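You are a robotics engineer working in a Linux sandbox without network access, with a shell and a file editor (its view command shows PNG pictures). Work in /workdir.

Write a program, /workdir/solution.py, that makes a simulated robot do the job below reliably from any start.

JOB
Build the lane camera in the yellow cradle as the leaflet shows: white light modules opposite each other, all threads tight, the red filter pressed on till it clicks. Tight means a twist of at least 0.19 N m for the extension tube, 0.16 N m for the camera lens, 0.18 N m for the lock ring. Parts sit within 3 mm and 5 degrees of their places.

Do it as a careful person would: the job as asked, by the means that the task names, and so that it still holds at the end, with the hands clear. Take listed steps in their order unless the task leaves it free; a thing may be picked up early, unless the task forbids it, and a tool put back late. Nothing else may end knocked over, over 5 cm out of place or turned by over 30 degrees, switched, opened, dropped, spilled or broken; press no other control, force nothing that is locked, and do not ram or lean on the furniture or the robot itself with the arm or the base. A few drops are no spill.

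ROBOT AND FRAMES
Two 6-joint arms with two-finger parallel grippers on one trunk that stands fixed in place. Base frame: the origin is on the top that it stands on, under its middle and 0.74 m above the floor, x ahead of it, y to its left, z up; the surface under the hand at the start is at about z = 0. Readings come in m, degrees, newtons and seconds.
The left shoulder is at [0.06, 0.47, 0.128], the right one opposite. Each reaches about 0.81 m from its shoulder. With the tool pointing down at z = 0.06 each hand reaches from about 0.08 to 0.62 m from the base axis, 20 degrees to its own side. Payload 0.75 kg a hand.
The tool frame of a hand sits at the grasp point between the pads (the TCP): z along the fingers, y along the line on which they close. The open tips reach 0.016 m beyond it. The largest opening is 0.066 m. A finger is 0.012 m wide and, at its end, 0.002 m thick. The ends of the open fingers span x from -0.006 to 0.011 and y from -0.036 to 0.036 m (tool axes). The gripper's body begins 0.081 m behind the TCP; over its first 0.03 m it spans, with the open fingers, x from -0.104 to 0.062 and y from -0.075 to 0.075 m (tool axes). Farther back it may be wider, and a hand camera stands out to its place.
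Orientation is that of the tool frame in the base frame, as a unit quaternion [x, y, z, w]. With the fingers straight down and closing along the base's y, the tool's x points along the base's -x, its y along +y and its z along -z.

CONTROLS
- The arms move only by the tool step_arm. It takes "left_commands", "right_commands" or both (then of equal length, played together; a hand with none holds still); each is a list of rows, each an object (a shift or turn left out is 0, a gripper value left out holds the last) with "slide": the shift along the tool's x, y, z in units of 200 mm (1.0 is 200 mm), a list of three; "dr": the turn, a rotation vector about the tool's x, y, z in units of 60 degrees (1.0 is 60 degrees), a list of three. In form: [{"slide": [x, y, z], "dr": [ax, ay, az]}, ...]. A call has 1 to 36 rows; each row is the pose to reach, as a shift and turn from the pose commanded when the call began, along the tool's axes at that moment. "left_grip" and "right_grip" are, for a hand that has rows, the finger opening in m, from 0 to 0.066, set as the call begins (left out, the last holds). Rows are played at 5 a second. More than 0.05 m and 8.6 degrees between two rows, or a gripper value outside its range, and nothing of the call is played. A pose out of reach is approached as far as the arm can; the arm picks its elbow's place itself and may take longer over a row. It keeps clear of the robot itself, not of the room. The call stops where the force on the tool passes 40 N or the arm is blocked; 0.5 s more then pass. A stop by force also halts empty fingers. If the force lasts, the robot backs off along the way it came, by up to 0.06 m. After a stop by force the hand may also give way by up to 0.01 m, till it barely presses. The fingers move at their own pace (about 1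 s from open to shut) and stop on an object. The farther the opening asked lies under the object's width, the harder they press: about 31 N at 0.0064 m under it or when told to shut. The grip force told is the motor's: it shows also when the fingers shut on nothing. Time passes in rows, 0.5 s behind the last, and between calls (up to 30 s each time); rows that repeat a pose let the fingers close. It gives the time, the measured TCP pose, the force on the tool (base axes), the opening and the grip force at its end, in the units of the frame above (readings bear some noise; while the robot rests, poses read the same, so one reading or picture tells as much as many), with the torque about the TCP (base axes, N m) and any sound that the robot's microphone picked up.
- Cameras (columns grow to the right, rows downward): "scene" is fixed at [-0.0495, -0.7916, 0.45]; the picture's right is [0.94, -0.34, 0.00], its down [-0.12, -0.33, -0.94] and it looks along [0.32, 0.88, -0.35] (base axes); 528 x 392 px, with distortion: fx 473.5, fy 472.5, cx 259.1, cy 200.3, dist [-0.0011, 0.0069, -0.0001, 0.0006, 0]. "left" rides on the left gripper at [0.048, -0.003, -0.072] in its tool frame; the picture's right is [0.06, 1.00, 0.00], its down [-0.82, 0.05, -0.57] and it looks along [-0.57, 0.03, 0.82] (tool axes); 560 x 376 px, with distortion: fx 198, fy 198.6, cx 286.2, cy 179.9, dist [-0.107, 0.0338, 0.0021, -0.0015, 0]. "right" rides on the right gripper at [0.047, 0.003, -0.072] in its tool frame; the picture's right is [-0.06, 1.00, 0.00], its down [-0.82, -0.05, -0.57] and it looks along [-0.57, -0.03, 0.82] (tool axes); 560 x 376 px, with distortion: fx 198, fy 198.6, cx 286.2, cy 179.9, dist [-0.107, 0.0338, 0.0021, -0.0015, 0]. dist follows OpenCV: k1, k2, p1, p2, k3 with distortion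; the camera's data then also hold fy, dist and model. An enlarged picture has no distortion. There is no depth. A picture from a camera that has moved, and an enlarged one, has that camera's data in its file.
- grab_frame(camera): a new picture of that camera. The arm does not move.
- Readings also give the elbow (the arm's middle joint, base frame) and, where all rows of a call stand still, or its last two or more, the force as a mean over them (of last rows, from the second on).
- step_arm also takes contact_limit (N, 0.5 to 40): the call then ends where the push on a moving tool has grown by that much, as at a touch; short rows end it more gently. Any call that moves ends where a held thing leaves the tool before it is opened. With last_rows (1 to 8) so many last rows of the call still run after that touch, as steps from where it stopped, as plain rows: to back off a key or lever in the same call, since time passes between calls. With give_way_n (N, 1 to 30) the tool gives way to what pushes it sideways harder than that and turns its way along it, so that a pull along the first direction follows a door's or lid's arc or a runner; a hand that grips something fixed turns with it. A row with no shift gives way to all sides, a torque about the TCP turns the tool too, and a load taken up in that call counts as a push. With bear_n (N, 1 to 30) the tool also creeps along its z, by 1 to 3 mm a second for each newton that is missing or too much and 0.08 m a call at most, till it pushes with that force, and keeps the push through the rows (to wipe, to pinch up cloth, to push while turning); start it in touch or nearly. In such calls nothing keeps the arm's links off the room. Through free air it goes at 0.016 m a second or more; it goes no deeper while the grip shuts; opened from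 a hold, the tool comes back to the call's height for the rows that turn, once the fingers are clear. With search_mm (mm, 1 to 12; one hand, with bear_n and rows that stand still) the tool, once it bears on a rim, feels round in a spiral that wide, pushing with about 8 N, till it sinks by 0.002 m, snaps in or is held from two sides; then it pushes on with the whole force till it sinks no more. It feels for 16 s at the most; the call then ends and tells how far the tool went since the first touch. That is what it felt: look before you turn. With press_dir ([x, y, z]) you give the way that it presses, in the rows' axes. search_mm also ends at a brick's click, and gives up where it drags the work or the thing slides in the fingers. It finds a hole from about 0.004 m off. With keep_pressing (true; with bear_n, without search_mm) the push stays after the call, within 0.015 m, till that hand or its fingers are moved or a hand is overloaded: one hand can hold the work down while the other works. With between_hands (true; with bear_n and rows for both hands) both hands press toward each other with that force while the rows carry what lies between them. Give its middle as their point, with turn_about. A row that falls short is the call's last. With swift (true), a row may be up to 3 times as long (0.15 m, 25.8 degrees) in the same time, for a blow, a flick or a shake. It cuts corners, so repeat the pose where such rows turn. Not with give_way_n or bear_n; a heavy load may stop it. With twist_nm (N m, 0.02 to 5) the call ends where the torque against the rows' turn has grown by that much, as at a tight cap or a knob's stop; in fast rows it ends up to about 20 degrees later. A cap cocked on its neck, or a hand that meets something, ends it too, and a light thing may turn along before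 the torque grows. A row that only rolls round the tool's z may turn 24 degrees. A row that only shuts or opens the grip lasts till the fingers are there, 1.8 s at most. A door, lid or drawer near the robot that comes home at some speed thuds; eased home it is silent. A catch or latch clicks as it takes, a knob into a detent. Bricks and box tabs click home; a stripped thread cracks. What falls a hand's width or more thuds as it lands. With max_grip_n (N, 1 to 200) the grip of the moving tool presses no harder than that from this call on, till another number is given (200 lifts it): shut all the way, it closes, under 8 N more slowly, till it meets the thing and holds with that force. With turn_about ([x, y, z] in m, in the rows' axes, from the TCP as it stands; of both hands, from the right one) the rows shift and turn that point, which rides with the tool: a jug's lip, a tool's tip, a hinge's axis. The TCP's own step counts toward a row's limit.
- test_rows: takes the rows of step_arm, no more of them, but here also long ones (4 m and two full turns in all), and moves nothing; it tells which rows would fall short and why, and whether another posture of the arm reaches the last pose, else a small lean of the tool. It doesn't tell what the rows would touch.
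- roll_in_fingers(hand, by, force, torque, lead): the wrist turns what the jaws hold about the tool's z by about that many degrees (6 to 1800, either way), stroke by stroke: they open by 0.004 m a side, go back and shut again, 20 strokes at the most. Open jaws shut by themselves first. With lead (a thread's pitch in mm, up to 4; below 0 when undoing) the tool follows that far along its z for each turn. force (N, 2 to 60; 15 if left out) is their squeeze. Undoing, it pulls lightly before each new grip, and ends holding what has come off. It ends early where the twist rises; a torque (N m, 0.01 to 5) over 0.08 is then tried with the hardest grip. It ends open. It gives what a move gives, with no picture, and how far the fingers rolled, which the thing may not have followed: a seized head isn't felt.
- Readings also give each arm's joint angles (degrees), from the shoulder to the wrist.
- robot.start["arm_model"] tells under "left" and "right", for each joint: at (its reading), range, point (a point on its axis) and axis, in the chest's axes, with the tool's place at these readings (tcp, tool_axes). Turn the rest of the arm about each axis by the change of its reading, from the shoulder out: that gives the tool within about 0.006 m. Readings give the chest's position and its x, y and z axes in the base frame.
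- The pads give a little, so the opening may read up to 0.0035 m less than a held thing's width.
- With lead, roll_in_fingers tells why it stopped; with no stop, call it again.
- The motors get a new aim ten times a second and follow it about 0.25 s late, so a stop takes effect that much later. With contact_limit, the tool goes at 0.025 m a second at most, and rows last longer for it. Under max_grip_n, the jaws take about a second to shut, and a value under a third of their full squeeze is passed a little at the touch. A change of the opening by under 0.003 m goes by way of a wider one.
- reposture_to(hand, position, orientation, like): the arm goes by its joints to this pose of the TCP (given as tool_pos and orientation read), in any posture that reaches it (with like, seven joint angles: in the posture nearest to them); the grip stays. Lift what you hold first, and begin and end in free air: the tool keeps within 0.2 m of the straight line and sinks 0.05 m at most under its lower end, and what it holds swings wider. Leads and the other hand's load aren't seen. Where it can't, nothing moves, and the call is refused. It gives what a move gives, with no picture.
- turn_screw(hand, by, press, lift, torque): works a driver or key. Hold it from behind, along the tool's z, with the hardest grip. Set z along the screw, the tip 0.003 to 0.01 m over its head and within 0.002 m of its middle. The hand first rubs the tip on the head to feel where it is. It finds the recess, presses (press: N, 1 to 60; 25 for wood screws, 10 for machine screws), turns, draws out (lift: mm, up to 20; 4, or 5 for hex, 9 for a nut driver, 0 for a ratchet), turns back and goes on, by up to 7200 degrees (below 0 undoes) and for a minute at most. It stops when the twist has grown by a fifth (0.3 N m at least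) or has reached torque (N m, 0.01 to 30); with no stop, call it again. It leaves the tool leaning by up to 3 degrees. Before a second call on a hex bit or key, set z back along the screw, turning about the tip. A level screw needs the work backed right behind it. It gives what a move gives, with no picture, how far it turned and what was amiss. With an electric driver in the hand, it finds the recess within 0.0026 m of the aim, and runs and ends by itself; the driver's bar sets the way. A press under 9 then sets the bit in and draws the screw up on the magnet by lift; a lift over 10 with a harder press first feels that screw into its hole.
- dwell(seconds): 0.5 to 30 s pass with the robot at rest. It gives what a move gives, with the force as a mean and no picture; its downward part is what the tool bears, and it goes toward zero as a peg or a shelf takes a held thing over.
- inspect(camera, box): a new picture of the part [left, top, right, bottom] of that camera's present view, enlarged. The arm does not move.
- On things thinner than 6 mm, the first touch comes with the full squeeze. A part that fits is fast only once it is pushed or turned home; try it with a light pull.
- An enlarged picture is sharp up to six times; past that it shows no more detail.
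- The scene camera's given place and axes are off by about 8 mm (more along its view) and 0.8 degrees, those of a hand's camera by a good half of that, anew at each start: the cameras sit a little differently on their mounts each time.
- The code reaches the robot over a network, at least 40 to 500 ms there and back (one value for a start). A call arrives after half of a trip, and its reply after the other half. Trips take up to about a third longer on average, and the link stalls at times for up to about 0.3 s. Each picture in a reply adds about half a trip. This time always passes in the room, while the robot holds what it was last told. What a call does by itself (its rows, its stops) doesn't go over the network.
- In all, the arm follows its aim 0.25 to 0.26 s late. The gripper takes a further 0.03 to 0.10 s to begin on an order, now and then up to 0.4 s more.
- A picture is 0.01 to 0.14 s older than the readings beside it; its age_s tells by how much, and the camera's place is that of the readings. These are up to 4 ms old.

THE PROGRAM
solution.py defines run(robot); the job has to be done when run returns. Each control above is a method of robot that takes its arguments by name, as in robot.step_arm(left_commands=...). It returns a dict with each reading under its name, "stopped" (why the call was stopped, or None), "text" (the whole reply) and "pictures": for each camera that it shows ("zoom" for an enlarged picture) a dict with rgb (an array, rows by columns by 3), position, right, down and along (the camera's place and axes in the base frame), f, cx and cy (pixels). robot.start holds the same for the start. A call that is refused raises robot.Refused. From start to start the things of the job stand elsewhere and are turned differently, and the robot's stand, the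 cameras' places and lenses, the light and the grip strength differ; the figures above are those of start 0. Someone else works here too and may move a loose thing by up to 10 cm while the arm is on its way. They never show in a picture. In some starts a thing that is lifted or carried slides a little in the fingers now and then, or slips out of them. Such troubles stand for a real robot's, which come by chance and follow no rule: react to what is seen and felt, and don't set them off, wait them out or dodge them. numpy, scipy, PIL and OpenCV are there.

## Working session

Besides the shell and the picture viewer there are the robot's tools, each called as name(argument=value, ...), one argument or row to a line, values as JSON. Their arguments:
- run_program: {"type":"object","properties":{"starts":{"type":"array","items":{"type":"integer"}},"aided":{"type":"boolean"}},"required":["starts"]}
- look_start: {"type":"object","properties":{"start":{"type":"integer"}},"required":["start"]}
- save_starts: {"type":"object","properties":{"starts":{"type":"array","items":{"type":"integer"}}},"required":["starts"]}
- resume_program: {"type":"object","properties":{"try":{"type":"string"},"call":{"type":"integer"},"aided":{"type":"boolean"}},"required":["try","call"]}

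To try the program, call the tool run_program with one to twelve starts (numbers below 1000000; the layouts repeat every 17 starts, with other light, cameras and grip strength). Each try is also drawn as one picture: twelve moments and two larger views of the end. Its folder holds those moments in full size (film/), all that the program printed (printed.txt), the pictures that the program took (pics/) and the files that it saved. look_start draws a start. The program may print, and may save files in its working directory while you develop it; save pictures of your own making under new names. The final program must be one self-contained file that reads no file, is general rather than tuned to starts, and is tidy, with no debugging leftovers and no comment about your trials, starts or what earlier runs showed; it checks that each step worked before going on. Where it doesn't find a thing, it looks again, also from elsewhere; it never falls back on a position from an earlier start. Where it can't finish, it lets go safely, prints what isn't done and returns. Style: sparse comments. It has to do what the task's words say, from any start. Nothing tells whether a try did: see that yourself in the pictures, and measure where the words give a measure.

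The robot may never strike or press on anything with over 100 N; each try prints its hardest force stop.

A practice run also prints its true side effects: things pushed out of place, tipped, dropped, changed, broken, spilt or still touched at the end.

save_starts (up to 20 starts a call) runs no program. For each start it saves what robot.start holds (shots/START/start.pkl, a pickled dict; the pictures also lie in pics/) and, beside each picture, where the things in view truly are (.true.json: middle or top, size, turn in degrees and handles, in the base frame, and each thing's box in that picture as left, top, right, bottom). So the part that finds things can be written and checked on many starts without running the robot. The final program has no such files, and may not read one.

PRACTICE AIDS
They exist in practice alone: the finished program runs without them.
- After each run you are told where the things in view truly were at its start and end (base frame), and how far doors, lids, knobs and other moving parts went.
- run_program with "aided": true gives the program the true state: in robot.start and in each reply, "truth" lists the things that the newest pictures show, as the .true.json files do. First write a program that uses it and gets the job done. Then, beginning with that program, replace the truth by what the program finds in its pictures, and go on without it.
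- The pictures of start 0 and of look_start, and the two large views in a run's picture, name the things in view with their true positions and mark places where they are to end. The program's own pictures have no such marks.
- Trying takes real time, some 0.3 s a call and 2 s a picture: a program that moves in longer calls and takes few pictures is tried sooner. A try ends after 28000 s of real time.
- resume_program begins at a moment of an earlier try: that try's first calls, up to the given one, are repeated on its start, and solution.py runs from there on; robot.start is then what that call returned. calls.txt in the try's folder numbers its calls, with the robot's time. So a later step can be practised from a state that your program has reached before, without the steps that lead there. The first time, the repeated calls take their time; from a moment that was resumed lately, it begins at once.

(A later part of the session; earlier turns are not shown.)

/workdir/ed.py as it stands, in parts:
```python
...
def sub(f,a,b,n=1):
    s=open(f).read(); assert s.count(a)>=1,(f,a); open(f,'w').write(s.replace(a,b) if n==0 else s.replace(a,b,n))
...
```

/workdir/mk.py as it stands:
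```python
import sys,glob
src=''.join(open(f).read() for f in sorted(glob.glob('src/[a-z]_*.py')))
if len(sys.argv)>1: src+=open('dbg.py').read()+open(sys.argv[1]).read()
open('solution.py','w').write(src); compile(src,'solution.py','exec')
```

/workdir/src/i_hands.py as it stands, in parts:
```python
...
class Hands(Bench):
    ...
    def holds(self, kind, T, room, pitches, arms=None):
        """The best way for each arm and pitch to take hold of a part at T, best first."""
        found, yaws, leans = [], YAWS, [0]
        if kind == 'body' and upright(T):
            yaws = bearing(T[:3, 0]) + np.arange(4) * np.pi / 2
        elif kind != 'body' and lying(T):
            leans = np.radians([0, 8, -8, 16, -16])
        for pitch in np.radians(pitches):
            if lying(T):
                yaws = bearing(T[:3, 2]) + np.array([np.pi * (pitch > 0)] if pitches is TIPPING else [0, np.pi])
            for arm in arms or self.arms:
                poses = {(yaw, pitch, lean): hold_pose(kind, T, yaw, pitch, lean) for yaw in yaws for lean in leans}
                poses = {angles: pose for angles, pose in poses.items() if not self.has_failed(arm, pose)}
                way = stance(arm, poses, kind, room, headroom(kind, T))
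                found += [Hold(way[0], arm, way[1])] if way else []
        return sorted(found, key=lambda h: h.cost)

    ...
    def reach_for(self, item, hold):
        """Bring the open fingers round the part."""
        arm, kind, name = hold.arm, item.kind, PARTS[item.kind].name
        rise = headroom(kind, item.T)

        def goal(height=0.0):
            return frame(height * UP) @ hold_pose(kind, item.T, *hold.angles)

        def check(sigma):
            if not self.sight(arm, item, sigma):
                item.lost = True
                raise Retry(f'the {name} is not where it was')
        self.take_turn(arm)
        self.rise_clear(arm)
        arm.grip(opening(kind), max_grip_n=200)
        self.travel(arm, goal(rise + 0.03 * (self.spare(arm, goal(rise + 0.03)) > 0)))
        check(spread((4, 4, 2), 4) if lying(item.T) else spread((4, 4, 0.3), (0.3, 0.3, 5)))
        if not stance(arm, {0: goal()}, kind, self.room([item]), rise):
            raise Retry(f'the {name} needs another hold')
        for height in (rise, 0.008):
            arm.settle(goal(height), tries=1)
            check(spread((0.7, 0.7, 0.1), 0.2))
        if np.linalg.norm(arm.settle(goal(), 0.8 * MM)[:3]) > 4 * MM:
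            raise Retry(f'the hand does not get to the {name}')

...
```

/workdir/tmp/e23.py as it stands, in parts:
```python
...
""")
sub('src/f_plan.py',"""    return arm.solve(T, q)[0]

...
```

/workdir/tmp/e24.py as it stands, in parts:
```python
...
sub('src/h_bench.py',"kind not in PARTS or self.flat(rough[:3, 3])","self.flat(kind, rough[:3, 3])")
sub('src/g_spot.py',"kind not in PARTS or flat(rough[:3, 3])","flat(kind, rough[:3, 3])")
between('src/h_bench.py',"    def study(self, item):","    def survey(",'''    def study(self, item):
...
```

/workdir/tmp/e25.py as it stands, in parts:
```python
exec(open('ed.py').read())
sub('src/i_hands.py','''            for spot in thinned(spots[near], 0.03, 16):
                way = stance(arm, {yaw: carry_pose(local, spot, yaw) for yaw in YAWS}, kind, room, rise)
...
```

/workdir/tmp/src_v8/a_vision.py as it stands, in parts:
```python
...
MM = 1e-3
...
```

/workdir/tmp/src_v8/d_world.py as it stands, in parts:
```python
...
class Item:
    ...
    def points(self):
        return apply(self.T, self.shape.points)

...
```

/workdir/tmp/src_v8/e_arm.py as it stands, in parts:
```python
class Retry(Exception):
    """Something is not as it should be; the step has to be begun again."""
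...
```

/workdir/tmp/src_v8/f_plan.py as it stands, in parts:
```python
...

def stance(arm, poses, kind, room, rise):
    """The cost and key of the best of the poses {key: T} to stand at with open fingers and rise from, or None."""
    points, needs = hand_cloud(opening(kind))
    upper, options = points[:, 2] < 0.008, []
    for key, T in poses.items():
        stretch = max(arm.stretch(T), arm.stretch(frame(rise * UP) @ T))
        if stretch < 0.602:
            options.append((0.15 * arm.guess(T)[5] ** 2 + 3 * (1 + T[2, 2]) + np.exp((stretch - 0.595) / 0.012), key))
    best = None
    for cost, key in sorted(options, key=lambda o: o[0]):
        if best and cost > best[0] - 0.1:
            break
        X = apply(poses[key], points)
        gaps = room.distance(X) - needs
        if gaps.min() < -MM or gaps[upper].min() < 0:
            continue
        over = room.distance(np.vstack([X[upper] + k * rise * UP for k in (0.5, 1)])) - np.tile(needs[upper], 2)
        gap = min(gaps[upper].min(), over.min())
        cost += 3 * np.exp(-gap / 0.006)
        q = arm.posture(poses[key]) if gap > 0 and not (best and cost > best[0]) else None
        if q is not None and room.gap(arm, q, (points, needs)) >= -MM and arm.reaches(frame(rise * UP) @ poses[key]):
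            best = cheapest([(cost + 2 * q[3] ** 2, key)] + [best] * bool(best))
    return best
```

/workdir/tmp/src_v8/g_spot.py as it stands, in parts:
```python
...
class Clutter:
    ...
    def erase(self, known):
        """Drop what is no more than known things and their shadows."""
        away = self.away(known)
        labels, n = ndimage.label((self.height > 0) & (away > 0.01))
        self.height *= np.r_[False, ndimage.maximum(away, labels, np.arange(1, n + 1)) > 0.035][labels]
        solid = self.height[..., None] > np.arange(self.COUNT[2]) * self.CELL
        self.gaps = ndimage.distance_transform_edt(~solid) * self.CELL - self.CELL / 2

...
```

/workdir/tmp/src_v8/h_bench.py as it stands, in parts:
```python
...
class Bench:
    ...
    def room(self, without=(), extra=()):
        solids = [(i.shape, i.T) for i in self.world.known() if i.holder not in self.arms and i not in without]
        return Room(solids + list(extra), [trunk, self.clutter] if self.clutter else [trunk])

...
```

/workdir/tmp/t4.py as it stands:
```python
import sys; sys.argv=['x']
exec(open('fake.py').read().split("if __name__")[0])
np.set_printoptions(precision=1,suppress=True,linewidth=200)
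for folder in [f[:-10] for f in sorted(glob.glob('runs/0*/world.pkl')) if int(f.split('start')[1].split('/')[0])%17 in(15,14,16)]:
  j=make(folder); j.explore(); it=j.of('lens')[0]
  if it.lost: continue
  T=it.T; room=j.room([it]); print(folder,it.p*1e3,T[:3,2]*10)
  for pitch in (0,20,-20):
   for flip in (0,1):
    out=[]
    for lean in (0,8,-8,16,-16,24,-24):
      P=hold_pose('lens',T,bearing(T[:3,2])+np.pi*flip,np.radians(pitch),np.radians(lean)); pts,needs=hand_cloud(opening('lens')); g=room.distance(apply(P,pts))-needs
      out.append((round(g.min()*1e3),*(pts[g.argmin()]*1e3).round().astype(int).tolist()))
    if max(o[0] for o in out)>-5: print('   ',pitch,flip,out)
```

View /workdir/tmp/a.png

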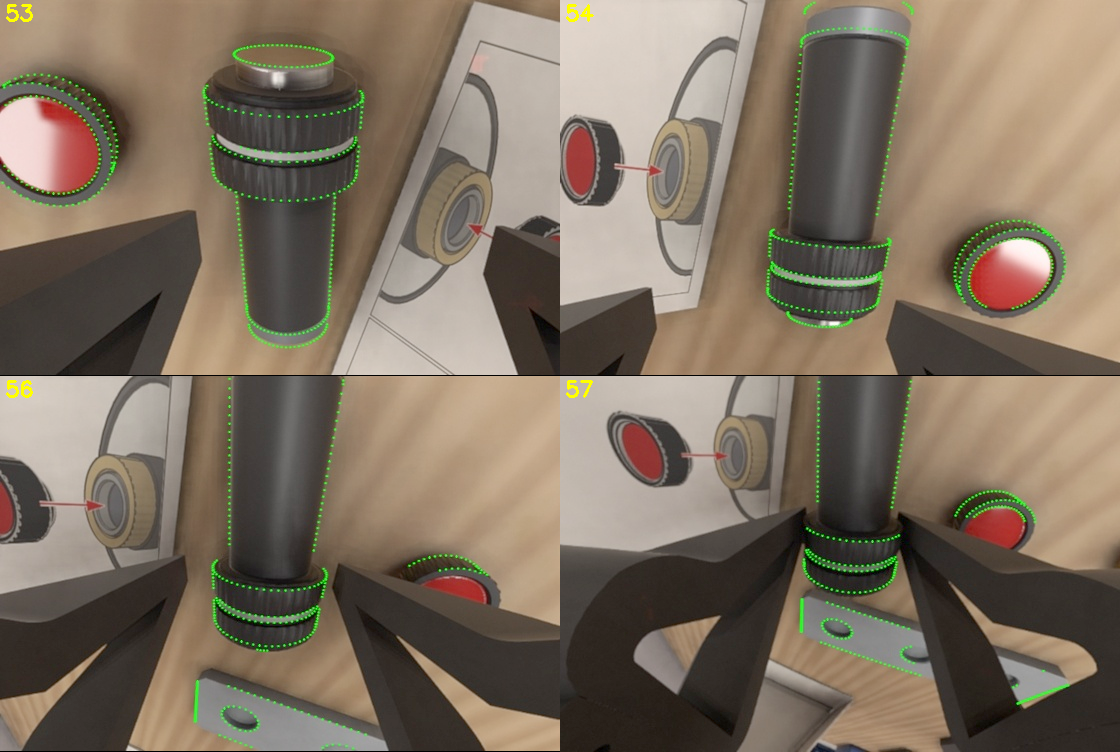

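```bash
cd /workdir; export OMP_NUM_THREADS=1 OPENBLAS_NUM_THREADS=1; cat > tmp/e26.py <<'E'
exec(open('ed.py').read())
sub('src/g_spot.py','''        labels, n = ndimage.label((self.height > 0) & (away > 0.01))
''','''        taken = (self.height > 0) & (away > 0.01)
        labels, n = ndimage.label(taken & ((away > 0.035) | ndimage.binary_opening(taken, np.ones((4, 4)))))
''')
sub('src/i_hands.py','leans = np.radians([0, 8, -8, 16, -16])','leans = np.radians([0, 8, -8, 16, -16, 23, -23])')
sub('src/i_hands.py','''self.room([item]), rise):
            raise Retry(f'the {name} needs another hold')''','''self.room([item]), rise, 0.8 * MM):
            raise Retry(f'the {name} needs another hold')''')
sub('src/f_plan.py','''def stance(arm, poses, kind, room, rise):''','''def stance(arm, poses, kind, room, rise, slack=0.0):''')
sub('src/f_plan.py','''    upper, options = points[:, 2] < 0.008, []''','''    needs, upper, options = needs - slack, points[:, 2] < 0.008, []''')
E
cp -r src tmp/src_v9; python3 tmp/e26.py; python3 tmp/t4.py | grep -A3 start32; ls -d runs/0{19,20,22,23}_*/world.pkl | sed 's,/world.pkl,,' > tmp/worlds; wc -l tmp/worlds; (awk 'NR%2' tmp/worlds | xargs python3 fake.py > tmp/fa.txt 2>&1) & (awk 'NR%2==0' tmp/worlds | xargs python3 fake.py > tmp/fb.txt 2>&1); wait; grep -h "=====\|FAIL\|again\|^cpu\|Error" tmp/fa.txt tmp/fb.txt | paste -s -d' ' | sed 's/=====/\n/g'
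```

```text
runs/019_start32 [424.6 236.5  25.1] [ 3.3 -9.4 -1. ]
    0 0 [(-1, -22, 75, -70), (12, -1, -29, 16), (-9, -22, 75, -70), (8, -1, -29, 16), (-9, -22, 75, -70), (4, -1, -29, 16), (-9, -22, 50, -70)]
    0 1 [(0, 22, -75, -70), (12, 8, 29, 16), (-9, 22, -75, -70), (8, 8, 29, 16), (-9, -22, -75, -70), (4, 8, 29, 16), (-9, -22, -75, -70)]
    20 0 [(7, -22, 75, -70), (10, 8, -29, 16), (-6, -22, 75, -70), (7, 8, -29, 16), (-9, -22, 75, -70), (3, 8, -29, 16), (-9, -22, 75, -70)]
--
runs/020_start32 [424.2 237.3  25.3] [ 3.3 -9.4 -1. ]
    0 0 [(0, -22, 75, -70), (12, -1, -29, 16), (-9, -22, 75, -70), (8, -1, -29, 16), (-9, -22, 75, -70), (5, -1, -29, 16), (-9, -22, 50, -70)]
    0 1 [(0, 22, -75, -70), (12, 8, 29, 16), (-9, 22, -75, -70), (8, 8, 29, 16), (-9, -22, -75, -70), (5, 8, 29, 16), (-9, -22, -75, -70)]
    20 0 [(7, -22, 75, -70), (10, 8, -29, 16), (-5, -22, 75, -70), (7, 8, -29, 16), (-9, -22, 75, -70), (3, 8, -29, 16), (-9, -22, 75, -70)]
44 tmp/worlds

 runs/019_start17 cpu 9 calls 308 clock 707 pics 161 
 runs/019_start20 cpu 10 calls 307 clock 698 pics 161 
 runs/019_start23 cpu 9 calls 315 clock 693 pics 168 
 runs/019_start28 cpu 9 calls 309 clock 698 pics 161 
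 runs/019_start31 cpu 14 calls 336 clock 765 pics 175 
 runs/019_start33 cpu 13 calls 358 clock 817 pics 189 
 runs/020_start18 cpu 9 calls 291 clock 639 pics 154 
 runs/020_start25 cpu 12 calls 324 clock 751 pics 168 
 runs/020_start27 cpu 13 calls 348 clock 802 pics 182 
 runs/020_start37 cpu 10 calls 307 clock 692 pics 161 
 runs/022_start102 cpu 10 calls 308 clock 705 pics 161 
 runs/022_start104 cpu 13 calls 336 clock 778 pics 175 
 runs/022_start106 cpu 12 calls 345 clock 774 pics 182 
 runs/022_start108 cpu 10 calls 316 clock 692 pics 168 
 runs/022_start110 cpu 13 calls 323 clock 751 pics 168 
 runs/022_start112 cpu 13 calls 347 clock 793 pics 182 
 runs/023_start119 cpu 11 calls 308 clock 716 pics 161 
 runs/023_start122 cpu 10 calls 308 clock 695 pics 161 
 runs/023_start124 cpu 10 calls 293 clock 670 pics 154 
 runs/023_start127 cpu 11 calls 323 clock 750 pics 168 
 runs/023_start130 cpu 10 calls 309 clock 705 pics 161 
 runs/023_start133 cpu 12 calls 336 clock 774 pics 175 
 runs/019_start19 cpu 10 calls 337 clock 765 pics 175 
 runs/019_start21 cpu 11 calls 345 clock 770 pics 182 
 runs/019_start24 cpu 9 calls 293 clock 645 pics 154 
 runs/019_start29 cpu 11 calls 322 clock 733 pics 168 
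 runs/019_start32 cpu 11 calls 334 clock 753 pics 175 
 runs/019_start47 cpu 10 calls 268 clock 607 pics 140 
 runs/020_start22 cpu 10 calls 292 clock 673 pics 154 
 runs/020_start26 cpu 10 calls 296 clock 658 pics 154 
 runs/020_start32 cpu 11 calls 334 clock 762 pics 175 
 runs/020_start47 cpu 9 calls 255 clock 570 pics 133 
 runs/022_start103 cpu 10 calls 305 clock 675 pics 161 
 runs/022_start105 cpu 13 calls 307 clock 707 pics 161 
 runs/022_start107 cpu 11 calls 293 clock 673 pics 154 
 runs/022_start109 cpu 9 calls 293 clock 644 pics 154 
 runs/022_start111 cpu 10 calls 306 clock 675 pics 161 
 runs/022_start114 cpu 11 calls 322 clock 732 pics 168 
 runs/023_start120 cpu 9 calls 291 clock 645 pics 154 
 runs/023_start123 cpu 12 calls 346 clock 775 pics 182 
 runs/023_start125 cpu 10 calls 316 clock 697 pics 168 
 runs/023_start129 cpu 13 calls 347 clock 811 pics 182 
 runs/023_start132 cpu 8 calls 255 clock 572 pics 133 
 runs/023_start135 cpu 12 calls 358 clock 820 pics 189
```

```bash
cd /workdir; python3 mk.py; cp solution.py tmp/solution_024.py; rm -rf tmp/src_v10; cp -r src tmp/src_v10
```

```text
(no output)
```

run_program(
  starts=[200,201,202,203,204,205,206,207,208,209,210,211],
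)

```text
start 200: the program ran to its end; ended at 1003 s after 622 calls; force stops 0; side effects: none; picture: runs/024_start200/film.png
truly, at the start (base frame, m): camera body middle [0.101, -0.139, 0.026], turned 82.0 degrees; ring light housing middle [0.134, -0.029, 0.014], turned 174.0 degrees; white light module middle [0.359, -0.352, 0.011], turned -57.0 degrees; red light module middle [0.387, -0.299, 0.011], turned 98.0 degrees; red light module middle [0.028, -0.173, 0.011], turned 8.0 degrees; white light module middle [0.21, -0.155, 0.011], turned -110.0 degrees; red light module middle [0.154, -0.248, 0.011], turned 64.0 degrees; red light module middle [0.21, -0.196, 0.011], turned -104.0 degrees; window cover middle [0.357, -0.177, 0.008], turned 105.0 degrees; extension tube middle [0.257, 0.349, 0.012], turned 32.0 degrees; camera lens middle [0.385, 0.135, 0.044], turned 99.0 degrees; lock ring middle [0.364, 0.042, 0.007], turned -30.0 degrees; red filter middle [0.265, 0.124, 0.009], turned -118.0 degrees; leaflet middle [0.55, -0.035, 0.133], turned -90.0 degrees; module holder middle [0.25, -0.31, 0.005], turned -90.0 degrees; optics holder middle [0.27, 0.23, 0.005], turned -90.0 degrees
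truly, at the end (base frame, m): camera body middle [0.26, -0.02, 0.034], turned 90.0 degrees; ring light housing middle [0.259, -0.02, 0.118], turned 108.0 degrees; white light module middle [0.234, -0.049, 0.119], turned -25.0 degrees; red light module middle [0.248, 0.016, 0.119], turned -169.0 degrees; red light module middle [0.222, -0.013, 0.119], turned -110.0 degrees; white light module middle [0.285, 0.008, 0.119], turned 114.0 degrees; red light module middle [0.297, -0.028, 0.119], turned -5.0 degrees; red light module middle [0.271, -0.057, 0.119], turned -27.0 degrees; window cover middle [0.26, -0.02, 0.14], turned 117.0 degrees; extension tube middle [0.26, -0.02, 0.067], turned 24.0 degrees; camera lens middle [0.26, -0.02, 0.117], turned 88.0 degrees; lock ring middle [0.26, -0.02, 0.154], turned 166.0 degrees; red filter middle [0.26, -0.02, 0.165], turned -149.0 degrees; steel nest pin middle [0.25, -0.486, 0.041], turned -90.0 degrees; steel nest pin middle [0.196, -0.486, 0.041], turned -90.0 degrees; brass datum pin middle [0.304, -0.486, 0.041], turned -90.0 degrees
Trying again: the white light module has slipped in the fingers
Trying again: the red light module is not where it was
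The camera is built.

start 201: the program ran to its end; ended at 1095 s after 697 calls; force stops 0; side effects: none; picture: runs/024_start201/film.png
truly, at the start (base frame, m): camera body middle [0.111, 0.001, 0.026], turned 35.0 degrees; ring light housing middle [0.229, -0.152, 0.014], turned -100.0 degrees; white light module middle [0.248, 0.001, 0.011], turned -89.0 degrees; red light module middle [0.394, -0.393, 0.011], turned -146.0 degrees; red light module middle [0.419, 0.078, 0.011], turned 78.0 degrees; white light module middle [0.202, 0.071, 0.011], turned 105.0 degrees; red light module middle [0.081, -0.269, 0.011], turned 175.0 degrees; red light module middle [0.324, -0.417, 0.011], turned -62.0 degrees; window cover middle [0.37, -0.174, 0.008], turned 97.0 degrees; extension tube middle [0.109, 0.161, 0.012], turned -53.0 degrees; camera lens middle [0.495, 0.226, 0.02], turned -117.0 degrees; lock ring middle [0.277, 0.092, 0.007], turned -162.0 degrees; red filter middle [0.59, 0.19, 0.009], turned 8.0 degrees; optics holder middle [0.283, 0.229, 0.005], turned -58.0 degrees; module holder middle [0.3, -0.31, 0.005], turned -90.0 degrees; leaflet middle [0.561, -0.102, 0.133], turned -90.0 degrees
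truly, at the end (base frame, m): camera body middle [0.31, -0.02, 0.034], turned 90.0 degrees; ring light housing middle [0.31, -0.02, 0.118], turned -104.0 degrees; white light module middle [0.301, -0.057, 0.119], turned -13.0 degrees; red light module middle [0.283, 0.007, 0.119], turned -26.0 degrees; red light module middle [0.347, -0.01, 0.119], turned 93.0 degrees; white light module middle [0.32, 0.017, 0.119], turned 91.0 degrees; red light module middle [0.274, -0.03, 0.119], turned 85.0 degrees; red light module middle [0.338, -0.047, 0.119], turned 29.0 degrees; window cover middle [0.31, -0.02, 0.14], turned 109.0 degrees; extension tube middle [0.31, -0.02, 0.067], turned -29.0 degrees; camera lens middle [0.31, -0.02, 0.117], turned 99.0 degrees; lock ring middle [0.31, -0.02, 0.154], turned 168.0 degrees; red filter middle [0.31, -0.02, 0.165], turned -67.0 degrees; steel nest pin middle [0.246, -0.486, 0.041], turned -90.0 degrees; steel nest pin middle [0.3, -0.486, 0.041], turned -90.0 degrees; brass datum pin middle [0.354, -0.486, 0.041], turned -90.0 degrees
Trying again: the red light module is not where it was
The camera is built.

start 202: the program ran to its end; ended at 1210 s after 727 calls; force stops 0; side effects: none; picture: runs/024_start202/film.png
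truly, at the start (base frame, m): camera body middle [0.2, -0.033, 0.026], turned 72.0 degrees; ring light housing middle [0.146, -0.152, 0.014], turned 10.0 degrees; white light module middle [0.121, -0.282, 0.011], turned 42.0 degrees; red light module middle [0.201, 0.046, 0.011], turned -79.0 degrees; red light module middle [0.196, -0.327, 0.011], turned -31.0 degrees; white light module middle [0.497, -0.212, 0.011], turned -88.0 degrees; red light module middle [0.24, -0.129, 0.011], turned 74.0 degrees; red light module middle [0.422, -0.397, 0.011], turned 17.0 degrees; window cover middle [0.387, -0.108, 0.008], turned -64.0 degrees; extension tube middle [0.112, 0.197, 0.012], turned 60.0 degrees; camera lens middle [0.437, 0.197, 0.02], turned -116.0 degrees; lock ring middle [0.286, 0.171, 0.007], turned -122.0 degrees; red filter middle [0.37, 0.196, 0.009], turned 61.0 degrees; optics holder middle [0.334, 0.316, 0.005], turned -79.0 degrees; leaflet middle [0.585, 0.066, 0.133], turned -87.0 degrees; module holder middle [0.3, -0.26, 0.005], turned -90.0 degrees
truly, at the end (base frame, m): camera body middle [0.31, 0.03, 0.034], turned 90.0 degrees; ring light housing middle [0.31, 0.03, 0.118], turned 23.0 degrees; white light module middle [0.306, -0.008, 0.119], turned 50.0 degrees; red light module middle [0.28, 0.053, 0.119], turned -73.0 degrees; red light module middle [0.275, 0.015, 0.119], turned -80.0 degrees; white light module middle [0.315, 0.068, 0.119], turned -77.0 degrees; red light module middle [0.341, 0.007, 0.119], turned -173.0 degrees; red light module middle [0.346, 0.045, 0.119], turned 56.0 degrees; window cover middle [0.31, 0.03, 0.14], turned -37.0 degrees; extension tube middle [0.31, 0.03, 0.067], turned 67.0 degrees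; camera lens middle [0.31, 0.03, 0.117], turned -66.0 degrees; lock ring middle [0.31, 0.03, 0.154], turned 137.0 degrees; red filter middle [0.31, 0.03, 0.165], turned 43.0 degrees; steel nest pin middle [0.246, -0.436, 0.041], turned -90.0 degrees; steel nest pin middle [0.3, -0.436, 0.041], turned -90.0 degrees; steel nest pin middle [0.3, -0.49, 0.041], turned -90.0 degrees
Trying again: the white light module has slipped in the fingers
The camera is built.

start 203: the program ran to its end; ended at 1191 s after 732 calls; force stops 0; side effects: none; picture: runs/024_start203/film.png
truly, at the start (base frame, m): camera body middle [0.14, -0.074, 0.026], turned -173.0 degrees; ring light housing middle [0.255, -0.118, 0.014], turned -93.0 degrees; white light module middle [0.42, -0.371, 0.011], turned 54.0 degrees; red light module middle [0.268, -0.364, 0.011], turned 70.0 degrees; red light module middle [0.444, -0.209, 0.011], turned 3.0 degrees; white light module middle [0.097, -0.238, 0.011], turned -112.0 degrees; red light module middle [0.15, -0.143, 0.011], turned -94.0 degrees; red light module middle [0.502, -0.214, 0.011], turned 91.0 degrees; window cover middle [0.391, -0.099, 0.008], turned -102.0 degrees; extension tube middle [0.189, 0.041, 0.012], turned 107.0 degrees; camera lens middle [0.45, 0.313, 0.019], turned 102.0 degrees; lock ring middle [0.417, 0.027, 0.007], turned -84.0 degrees; red filter middle [0.233, 0.199, 0.009], turned 138.0 degrees; leaflet middle [0.58, 0.093, 0.133], turned -90.0 degrees; module holder middle [0.3, -0.26, 0.005], turned -90.0 degrees; brass datum pin middle [0.354, -0.436, 0.041], turned -90.0 degrees
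truly, at the end (base frame, m): camera body middle [0.31, 0.03, 0.034], turned 179.0 degrees; ring light housing middle [0.31, 0.03, 0.118], turned -64.0 degrees; white light module middle [0.332, 0.061, 0.119], turned -57.0 degrees; red light module middle [0.294, 0.064, 0.119], turned -39.0 degrees; red light module middle [0.272, 0.033, 0.119], turned -13.0 degrees; white light module middle [0.289, -0.002, 0.119], turned -131.0 degrees; red light module middle [0.326, -0.005, 0.119], turned -54.0 degrees; red light module middle [0.349, 0.026, 0.119], turned -138.0 degrees; window cover middle [0.31, 0.03, 0.14], turned -44.0 degrees; extension tube middle [0.31, 0.03, 0.067], turned 128.0 degrees; camera lens middle [0.31, 0.03, 0.117], turned -132.0 degrees; lock ring middle [0.31, 0.03, 0.154], turned -112.0 degrees; red filter middle [0.31, 0.03, 0.165], turned 108.0 degrees; steel nest pin middle [0.246, -0.436, 0.041], turned -90.0 degrees; steel nest pin middle [0.3, -0.436, 0.041], turned -90.0 degrees; steel nest pin middle [0.3, -0.49, 0.041], turned -90.0 degrees
The camera is built.

start 204: the program ran to its end; ended at 1224 s after 647 calls; force stops 0; side effects: none; picture: runs/024_start204/film.png
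truly, at the start (base frame, m): camera body middle [0.483, 0.349, 0.026], turned 133.0 degrees; ring light housing middle [0.165, 0.059, 0.014], turned 48.0 degrees; white light module middle [0.242, -0.155, 0.011], turned 133.0 degrees; red light module middle [0.349, -0.285, 0.015], turned 12.0 degrees; red light module middle [0.496, -0.248, 0.011], turned -52.0 degrees; white light module middle [0.427, -0.252, 0.011], turned 177.0 degrees; red light module middle [0.146, -0.22, 0.011], turned 122.0 degrees; red light module middle [0.466, -0.293, 0.011], turned -37.0 degrees; window cover middle [0.364, -0.118, 0.008], turned -109.0 degrees; extension tube middle [0.276, 0.399, 0.012], turned -90.0 degrees; camera lens middle [0.414, 0.134, 0.044], turned 90.0 degrees; lock ring middle [0.138, 0.306, 0.007], turned -162.0 degrees; red filter middle [0.368, 0.388, 0.009], turned -73.0 degrees; steel nest pin middle [0.354, -0.544, 0.041], turned -90.0 degrees; steel nest pin middle [0.3, -0.544, 0.041], turned -90.0 degrees; steel nest pin middle [0.3, -0.49, 0.041], turned -90.0 degrees
truly, at the end (base frame, m): camera body middle [0.31, 0.03, 0.034], turned 0.0 degrees; ring light housing middle [0.31, 0.03, 0.118], turned 59.0 degrees; white light module middle [0.29, -0.003, 0.119], turned 132.0 degrees; red light module middle [0.348, 0.028, 0.119], turned 101.0 degrees; red light module middle [0.291, 0.063, 0.119], turned 37.0 degrees; white light module middle [0.33, 0.062, 0.119], turned 161.0 degrees; red light module middle [0.328, -0.004, 0.119], turned 166.0 degrees; red light module middle [0.272, 0.03, 0.119], turned -67.0 degrees; window cover middle [0.31, 0.029, 0.14], turned -6.0 degrees; extension tube middle [0.31, 0.03, 0.067], turned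 -127.0 degrees; camera lens middle [0.31, 0.03, 0.117], turned 81.0 degrees; lock ring middle [0.31, 0.03, 0.154], turned -130.0 degrees; red filter middle [0.31, 0.03, 0.165], turned -104.0 degrees; steel nest pin middle [0.246, -0.436, 0.041], turned -90.0 degrees; steel nest pin middle [0.3, -0.436, 0.041], turned -90.0 degrees; steel nest pin middle [0.3, -0.49, 0.041], turned -90.0 degrees
The camera is built.

start 205: the program ran to its end; ended at 1012 s after 682 calls; force stops 0; side effects: none; picture: runs/024_start205/film.png
truly, at the start (base frame, m): camera body middle [0.203, 0.154, 0.026], turned -50.0 degrees; ring light housing middle [0.091, -0.152, 0.014], turned 83.0 degrees; white light module middle [0.156, -0.344, 0.011], turned 74.0 degrees; red light module middle [0.174, 0.033, 0.011], turned -110.0 degrees; white light module middle [0.214, -0.065, 0.011], turned 61.0 degrees; red light module middle [0.438, -0.273, 0.011], turned 133.0 degrees; red light module middle [0.378, -0.223, 0.011], turned 132.0 degrees; window cover middle [0.337, -0.109, 0.008], turned -94.0 degrees; extension tube middle [0.378, 0.042, 0.012], turned -160.0 degrees; camera lens middle [0.383, 0.175, 0.044], turned -66.0 degrees; lock ring middle [0.131, -0.024, 0.007], turned -2.0 degrees; red filter middle [0.099, 0.184, 0.009], turned -152.0 degrees; leaflet middle [0.543, 0.027, 0.133], turned -92.0 degrees; optics holder middle [0.27, 0.28, 0.005], turned -90.0 degrees; module holder middle [0.25, -0.26, 0.005], turned -90.0 degrees; brass datum pin middle [0.304, -0.436, 0.041], turned -90.0 degrees
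truly, at the end (base frame, m): camera body middle [0.26, 0.03, 0.034], turned -91.0 degrees; ring light housing middle [0.259, 0.03, 0.118], turned 167.0 degrees; white light module middle [0.233, 0.002, 0.119], turned 89.0 degrees; red light module middle [0.222, 0.039, 0.119], turned -115.0 degrees; red light module middle [0.248, 0.067, 0.119], turned -124.0 degrees; white light module middle [0.285, 0.058, 0.119], turned -73.0 degrees; red light module middle [0.27, -0.006, 0.119], turned -135.0 degrees; red light module middle [0.297, 0.021, 0.119], turned 61.0 degrees; window cover middle [0.259, 0.03, 0.14], turned -26.0 degrees; extension tube middle [0.26, 0.03, 0.067], turned -162.0 degrees; camera lens middle [0.26, 0.03, 0.117], turned -61.0 degrees; lock ring middle [0.26, 0.03, 0.154], turned 71.0 degrees; red filter middle [0.26, 0.03, 0.165], turned -121.0 degrees; steel nest pin middle [0.25, -0.436, 0.041], turned -90.0 degrees; steel nest pin middle [0.196, -0.436, 0.041], turned -90.0 degrees; brass datum pin middle [0.304, -0.436, 0.041], turned -90.0 degrees
Trying again: the ring light housing has slipped in the fingers
The camera is built.

start 206: the program ran to its end; ended at 1185 s after 739 calls; force stops 0; side effects: none; picture: runs/024_start206/film.png
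truly, at the start (base frame, m): camera body middle [0.201, 0.118, 0.026], turned 95.0 degrees; ring light housing middle [0.201, -0.062, 0.014], turned -91.0 degrees; white light module middle [0.572, -0.168, 0.011], turned 53.0 degrees; red light module middle [0.06, -0.067, 0.011], turned -35.0 degrees; red light module middle [0.469, -0.226, 0.011], turned -82.0 degrees; white light module middle [0.434, -0.141, 0.011], turned 124.0 degrees; red light module middle [0.189, -0.192, 0.011], turned 122.0 degrees; red light module middle [0.135, -0.25, 0.011], turned -17.0 degrees; window cover middle [0.399, -0.016, 0.008], turned -140.0 degrees; extension tube middle [0.251, 0.053, 0.013], turned -164.0 degrees; camera lens middle [0.38, 0.166, 0.044], turned -27.0 degrees; lock ring middle [0.274, 0.248, 0.007], turned -84.0 degrees; red filter middle [0.16, 0.329, 0.009], turned 22.0 degrees; module holder middle [0.3, -0.21, 0.005], turned -90.0 degrees; optics holder middle [0.32, 0.33, 0.005], turned -90.0 degrees; leaflet middle [0.59, 0.158, 0.133], turned -90.0 degrees
truly, at the end (base frame, m): camera body middle [0.31, 0.08, 0.034], turned 90.0 degrees; ring light housing middle [0.31, 0.08, 0.118], turned -77.0 degrees; white light module middle [0.301, 0.117, 0.119], turned 96.0 degrees; red light module middle [0.282, 0.054, 0.119], turned -110.0 degrees; red light module middle [0.338, 0.106, 0.119], turned -99.0 degrees; white light module middle [0.319, 0.042, 0.119], turned 154.0 degrees; red light module middle [0.273, 0.091, 0.119], turned -164.0 degrees; red light module middle [0.346, 0.069, 0.119], turned 41.0 degrees; window cover middle [0.309, 0.08, 0.14], turned 51.0 degrees; extension tube middle [0.31, 0.08, 0.067], turned 142.0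 degrees; camera lens middle [0.31, 0.08, 0.117], turned -6.0 degrees; lock ring middle [0.31, 0.08, 0.154], turned -123.0 degrees; red filter middle [0.31, 0.08, 0.165], turned -22.0 degrees; steel nest pin middle [0.246, -0.386, 0.041], turned -90.0 degrees; steel nest pin middle [0.3, -0.44, 0.041], turned -90.0 degrees; steel nest pin middle [0.3, -0.386, 0.041], turned -90.0 degrees
Trying again: the camera body is not where it was
The camera is built.

start 207: the program ran to its end; ended at 1067 s after 640 calls; force stops 1, the hardest at 47 N; side effects: none; picture: runs/024_start207/film.png
truly, at the start (base frame, m): camera body middle [0.258, 0.193, 0.026], turned 5.0 degrees; ring light housing middle [0.197, -0.05, 0.014], turned -92.0 degrees; white light module middle [0.132, -0.221, 0.011], turned 133.0 degrees; red light module middle [0.403, -0.167, 0.011], turned 83.0 degrees; white light module middle [0.095, -0.09, 0.011], turned -47.0 degrees; red light module middle [0.12, 0.057, 0.011], turned 165.0 degrees; red light module middle [0.375, 0.089, 0.011], turned 147.0 degrees; window cover middle [0.335, -0.068, 0.008], turned -87.0 degrees; extension tube middle [0.148, 0.158, 0.012], turned -98.0 degrees; camera lens middle [0.242, 0.372, 0.024], turned -141.0 degrees; red filter middle [0.264, 0.262, 0.009], turned -169.0 degrees; steel nest pin middle [0.304, -0.494, 0.041], turned -90.0 degrees; brass datum pin middle [0.304, -0.386, 0.041], turned -90.0 degrees; steel nest pin middle [0.25, -0.494, 0.041], turned -90.0 degrees; steel nest pin middle [0.25, -0.44, 0.041], turned -90.0 degrees; pin holder middle [0.25, -0.44, 0.009], turned -90.0 degrees
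truly, at the end (base frame, m): camera body middle [0.26, 0.08, 0.034], turned 0.0 degrees; ring light housing middle [0.26, 0.08, 0.118], turned -79.0 degrees; white light module middle [0.267, 0.042, 0.119], turned -23.0 degrees; red light module middle [0.289, 0.104, 0.119], turned 72.0 degrees; red light module middle [0.231, 0.054, 0.119], turned 125.0 degrees; white light module middle [0.252, 0.118, 0.119], turned -49.0 degrees; red light module middle [0.223, 0.092, 0.119], turned -20.0 degrees; red light module middle [0.296, 0.067, 0.119], turned -99.0 degrees; window cover middle [0.26, 0.08, 0.14], turned -55.0 degrees; extension tube middle [0.26, 0.08, 0.067], turned -62.0 degrees; camera lens middle [0.26, 0.08, 0.117], turned -73.0 degrees; lock ring middle [0.26, 0.08, 0.154], turned 142.0 degrees; red filter middle [0.26, 0.08, 0.165], turned -169.0 degrees; steel nest pin middle [0.196, -0.386, 0.041], turned -90.0 degrees; steel nest pin middle [0.25, -0.386, 0.041], turned -90.0 degrees; steel nest pin middle [0.25, -0.44, 0.041], turned -90.0 degrees
Trying again: the red light module is not where it was
Trying again: stopped in row 4 (right hand): the force on the tool passed its limit at 47 N (the readings are from after the stop); the commanded pose is now the measured one
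The camera is built.

start 208: the program ran to its end; ended at 1050 s after 715 calls; force stops 0; side effects: none; picture: runs/024_start208/film.png
truly, at the start (base frame, m): camera body middle [0.113, 0.184, 0.026], turned 17.0 degrees; ring light housing middle [0.166, -0.075, 0.014], turned -179.0 degrees; white light module middle [0.422, 0.136, 0.011], turned 81.0 degrees; red light module middle [0.427, -0.063, 0.011], turned -65.0 degrees; white light module middle [0.385, 0.061, 0.011], turned 97.0 degrees; red light module middle [0.399, -0.294, 0.011], turned -141.0 degrees; red light module middle [0.145, -0.165, 0.011], turned 76.0 degrees; window cover middle [0.332, -0.081, 0.008], turned 99.0 degrees; extension tube middle [0.195, 0.107, 0.012], turned -101.0 degrees; camera lens middle [0.226, 0.038, 0.044], turned -82.0 degrees; lock ring middle [0.283, 0.43, 0.007], turned -13.0 degrees; red filter middle [0.566, 0.362, 0.009], turned -48.0 degrees; module holder middle [0.3, -0.21, 0.005], turned -90.0 degrees; optics holder middle [0.32, 0.33, 0.005], turned -90.0 degrees; leaflet middle [0.573, 0.094, 0.133], turned -96.0 degrees; brass datum pin middle [0.354, -0.386, 0.041], turned -90.0 degrees
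truly, at the end (base frame, m): camera body middle [0.31, 0.08, 0.034], turned -1.0 degrees; ring light housing middle [0.309, 0.08, 0.118], turned -167.0 degrees; white light module middle [0.283, 0.108, 0.119], turned 94.0 degrees; red light module middle [0.272, 0.071, 0.119], turned 56.0 degrees; red light module middle [0.32, 0.117, 0.119], turned 152.0 degrees; white light module middle [0.336, 0.052, 0.119], turned 22.0 degrees; red light module middle [0.298, 0.043, 0.119], turned -114.0 degrees; red light module middle [0.347, 0.089, 0.119], turned 165.0 degrees; window cover middle [0.31, 0.079, 0.14], turned 142.0 degrees; extension tube middle [0.31, 0.08, 0.067], turned -79.0 degrees; camera lens middle [0.31, 0.08, 0.117], turned -121.0 degrees; lock ring middle [0.31, 0.08, 0.154], turned -70.0 degrees; red filter middle [0.31, 0.08, 0.165], turned -139.0 degrees; steel nest pin middle [0.246, -0.386, 0.041], turned -90.0 degrees; steel nest pin middle [0.3, -0.44, 0.041], turned -90.0 degrees; steel nest pin middle [0.3, -0.386, 0.041], turned -90.0 degrees
Trying again: the white light module is not where it was
The camera is built.

start 209: the program ran to its end; ended at 1082 s after 612 calls; force stops 0; side effects: none; picture: runs/024_start209/film.png
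truly, at the start (base frame, m): camera body middle [0.385, 0.183, 0.026], turned 22.0 degrees; ring light housing middle [0.142, -0.053, 0.014], turned -91.0 degrees; white light module middle [0.034, -0.109, 0.011], turned 146.0 degrees; red light module middle [0.368, -0.242, 0.011], turned -78.0 degrees; red light module middle [0.109, -0.284, 0.011], turned 135.0 degrees; white light module middle [0.335, 0.098, 0.011], turned 40.0 degrees; red light module middle [0.415, -0.273, 0.011], turned 38.0 degrees; red light module middle [0.261, -0.372, 0.011], turned -171.0 degrees; window cover middle [0.339, -0.1, 0.008], turned -86.0 degrees; extension tube middle [0.252, 0.384, 0.012], turned 104.0 degrees; camera lens middle [0.268, 0.154, 0.044], turned -151.0 degrees; lock ring middle [0.096, 0.115, 0.007], turned -22.0 degrees; red filter middle [0.348, 0.013, 0.009], turned 51.0 degrees; leaflet middle [0.539, 0.03, 0.133], turned -90.0 degrees; module holder middle [0.25, -0.26, 0.005], turned -90.0 degrees; optics holder middle [0.27, 0.28, 0.005], turned -90.0 degrees
truly, at the end (base frame, m): camera body middle [0.26, 0.03, 0.034], turned -1.0 degrees; ring light housing middle [0.26, 0.03, 0.118], turned -82.0 degrees; white light module middle [0.266, -0.008, 0.119], turned 172.0 degrees; red light module middle [0.225, 0.044, 0.119], turned -156.0 degrees; red light module middle [0.296, 0.016, 0.119], turned 40.0 degrees; white light module middle [0.255, 0.067, 0.119], turned 93.0 degrees; red light module middle [0.23, 0.006, 0.119], turned 62.0 degrees; red light module middle [0.29, 0.054, 0.119], turned -26.0 degrees; window cover middle [0.26, 0.03, 0.14], turned 38.0 degrees; extension tube middle [0.26, 0.03, 0.067], turned 79.0 degrees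; camera lens middle [0.26, 0.03, 0.117], turned -147.0 degrees; lock ring middle [0.26, 0.03, 0.154], turned -3.0 degrees; red filter middle [0.26, 0.03, 0.165], turned 36.0 degrees; steel nest pin middle [0.25, -0.436, 0.041], turned -90.0 degrees; steel nest pin middle [0.196, -0.436, 0.041], turned -90.0 degrees; brass datum pin middle [0.304, -0.436, 0.041], turned -90.0 degrees
The camera is built.

start 210: the program ran to its end; ended at 851 s after 572 calls; force stops 0; side effects: none; picture: runs/024_start210/film.png
truly, at the start (base frame, m): camera body middle [0.215, 0.107, 0.026], turned -89.0 degrees; ring light housing middle [0.112, 0.171, 0.014], turned 6.0 degrees; white light module middle [0.11, 0.055, 0.011], turned -51.0 degrees; red light module middle [0.452, 0.024, 0.011], turned -88.0 degrees; red light module middle [0.122, -0.095, 0.011], turned -124.0 degrees; white light module middle [0.216, 0.167, 0.011], turned 137.0 degrees; red light module middle [0.189, -0.123, 0.011], turned 97.0 degrees; red light module middle [0.268, 0.378, 0.011], turned 55.0 degrees; window cover middle [0.398, 0.122, 0.008], turned 94.0 degrees; extension tube middle [0.393, 0.459, 0.012], turned -108.0 degrees; camera lens middle [0.172, 0.284, 0.044], turned -97.0 degrees; lock ring middle [0.302, 0.173, 0.007], turned -91.0 degrees; red filter middle [0.239, 0.226, 0.009], turned 43.0 degrees; nest base middle [0.31, -0.5, 0.024], turned -90.0 degrees; leaflet middle [0.589, -0.5, 0.133], turned -90.0 degrees; steel nest pin middle [0.354, -0.294, 0.041], turned -90.0 degrees
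truly, at the end (base frame, m): camera body middle [0.31, 0.28, 0.034], turned 0.0 degrees; ring light housing middle [0.31, 0.28, 0.118], turned 48.0 degrees; white light module middle [0.273, 0.288, 0.119], turned -49.0 degrees; red light module middle [0.284, 0.252, 0.119], turned 169.0 degrees; red light module middle [0.298, 0.317, 0.119], turned -107.0 degrees; white light module middle [0.347, 0.272, 0.119], turned -145.0 degrees; red light module middle [0.321, 0.243, 0.119], turned -36.0 degrees; red light module middle [0.336, 0.308, 0.119], turned 133.0 degrees; window cover middle [0.31, 0.28, 0.14], turned 107.0 degrees; extension tube middle [0.31, 0.28, 0.067], turned 168.0 degrees; camera lens middle [0.31, 0.28, 0.117], turned -63.0 degrees; lock ring middle [0.31, 0.28, 0.154], turned -89.0 degrees; red filter middle [0.31, 0.28, 0.165], turned 12.0 degrees; steel nest pin middle [0.246, -0.294, 0.041], turned -90.0 degrees; steel nest pin middle [0.3, -0.294, 0.041], turned -90.0 degrees; nest base middle [0.31, -0.5, 0.024], turned -90.0 degrees
The camera is built.

start 211: the program ran to its end; ended at 1060 s after 606 calls; force stops 0; side effects: none; picture: runs/024_start211/film.png
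truly, at the start (base frame, m): camera body middle [0.277, 0.133, 0.026], turned 127.0 degrees; ring light housing middle [0.196, -0.164, 0.014], turned 6.0 degrees; white light module middle [0.187, 0.016, 0.011], turned -14.0 degrees; red light module middle [0.466, -0.166, 0.011], turned 103.0 degrees; red light module middle [0.086, -0.341, 0.011], turned 108.0 degrees; white light module middle [0.191, -0.031, 0.011], turned 134.0 degrees; red light module middle [0.075, -0.29, 0.011], turned -32.0 degrees; red light module middle [0.167, -0.315, 0.011], turned 158.0 degrees; window cover middle [0.356, -0.154, 0.008], turned 51.0 degrees; extension tube middle [0.382, 0.127, 0.012], turned 62.0 degrees; camera lens middle [0.357, 0.321, 0.044], turned 142.0 degrees; lock ring middle [0.122, -0.045, 0.007], turned -68.0 degrees; red filter middle [0.395, -0.015, 0.009], turned 76.0 degrees; module holder middle [0.3, -0.31, 0.005], turned -90.0 degrees; optics holder middle [0.32, 0.23, 0.005], turned -90.0 degrees; leaflet middle [0.596, -0.015, 0.133], turned -89.0 degrees
truly, at the end (base frame, m): camera body middle [0.31, -0.02, 0.034], turned 90.0 degrees; ring light housing middle [0.311, -0.02, 0.118], turned 5.0 degrees; white light module middle [0.295, -0.054, 0.119], turned -68.0 degrees; red light module middle [0.289, 0.012, 0.119], turned 79.0 degrees; red light module middle [0.35, -0.016, 0.119], turned 39.0 degrees; white light module middle [0.327, 0.015, 0.119], turned 155.0 degrees; red light module middle [0.333, -0.051, 0.119], turned 47.0 degrees; red light module middle [0.273, -0.023, 0.119], turned 136.0 degrees; window cover middle [0.31, -0.02, 0.14], turned 140.0 degrees; extension tube middle [0.31, -0.02, 0.067], turned 52.0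 degrees; camera lens middle [0.31, -0.02, 0.117], turned 56.0 degrees; lock ring middle [0.31, -0.02, 0.154], turned 103.0 degrees; red filter middle [0.31, -0.02, 0.165], turned -151.0 degrees; steel nest pin middle [0.246, -0.486, 0.041], turned -90.0 degrees; steel nest pin middle [0.3, -0.486, 0.041], turned -90.0 degrees; brass datum pin middle [0.354, -0.486, 0.041], turned -90.0 degrees
Trying again: the red filter is not where it was
The camera is built.
```

```bash
cd /workdir; ls runs/024_start207 | head; head -5 runs/024_start207/calls.txt | cut -c1-300; grep -n "47 N" runs/024_start207/calls.txt | cut -c1-400; grep -n "twist" runs/024_start207/calls.txt | head -60 | cut -c1-260
```

```text
calls.txt
film
film.png
pics
printed.txt
solution.py
1 2.3 s step_arm
2 7.4 s step_arm
3 8.7 s step_arm
4 9.0 s inspect
5 10.6 s step_arm
```

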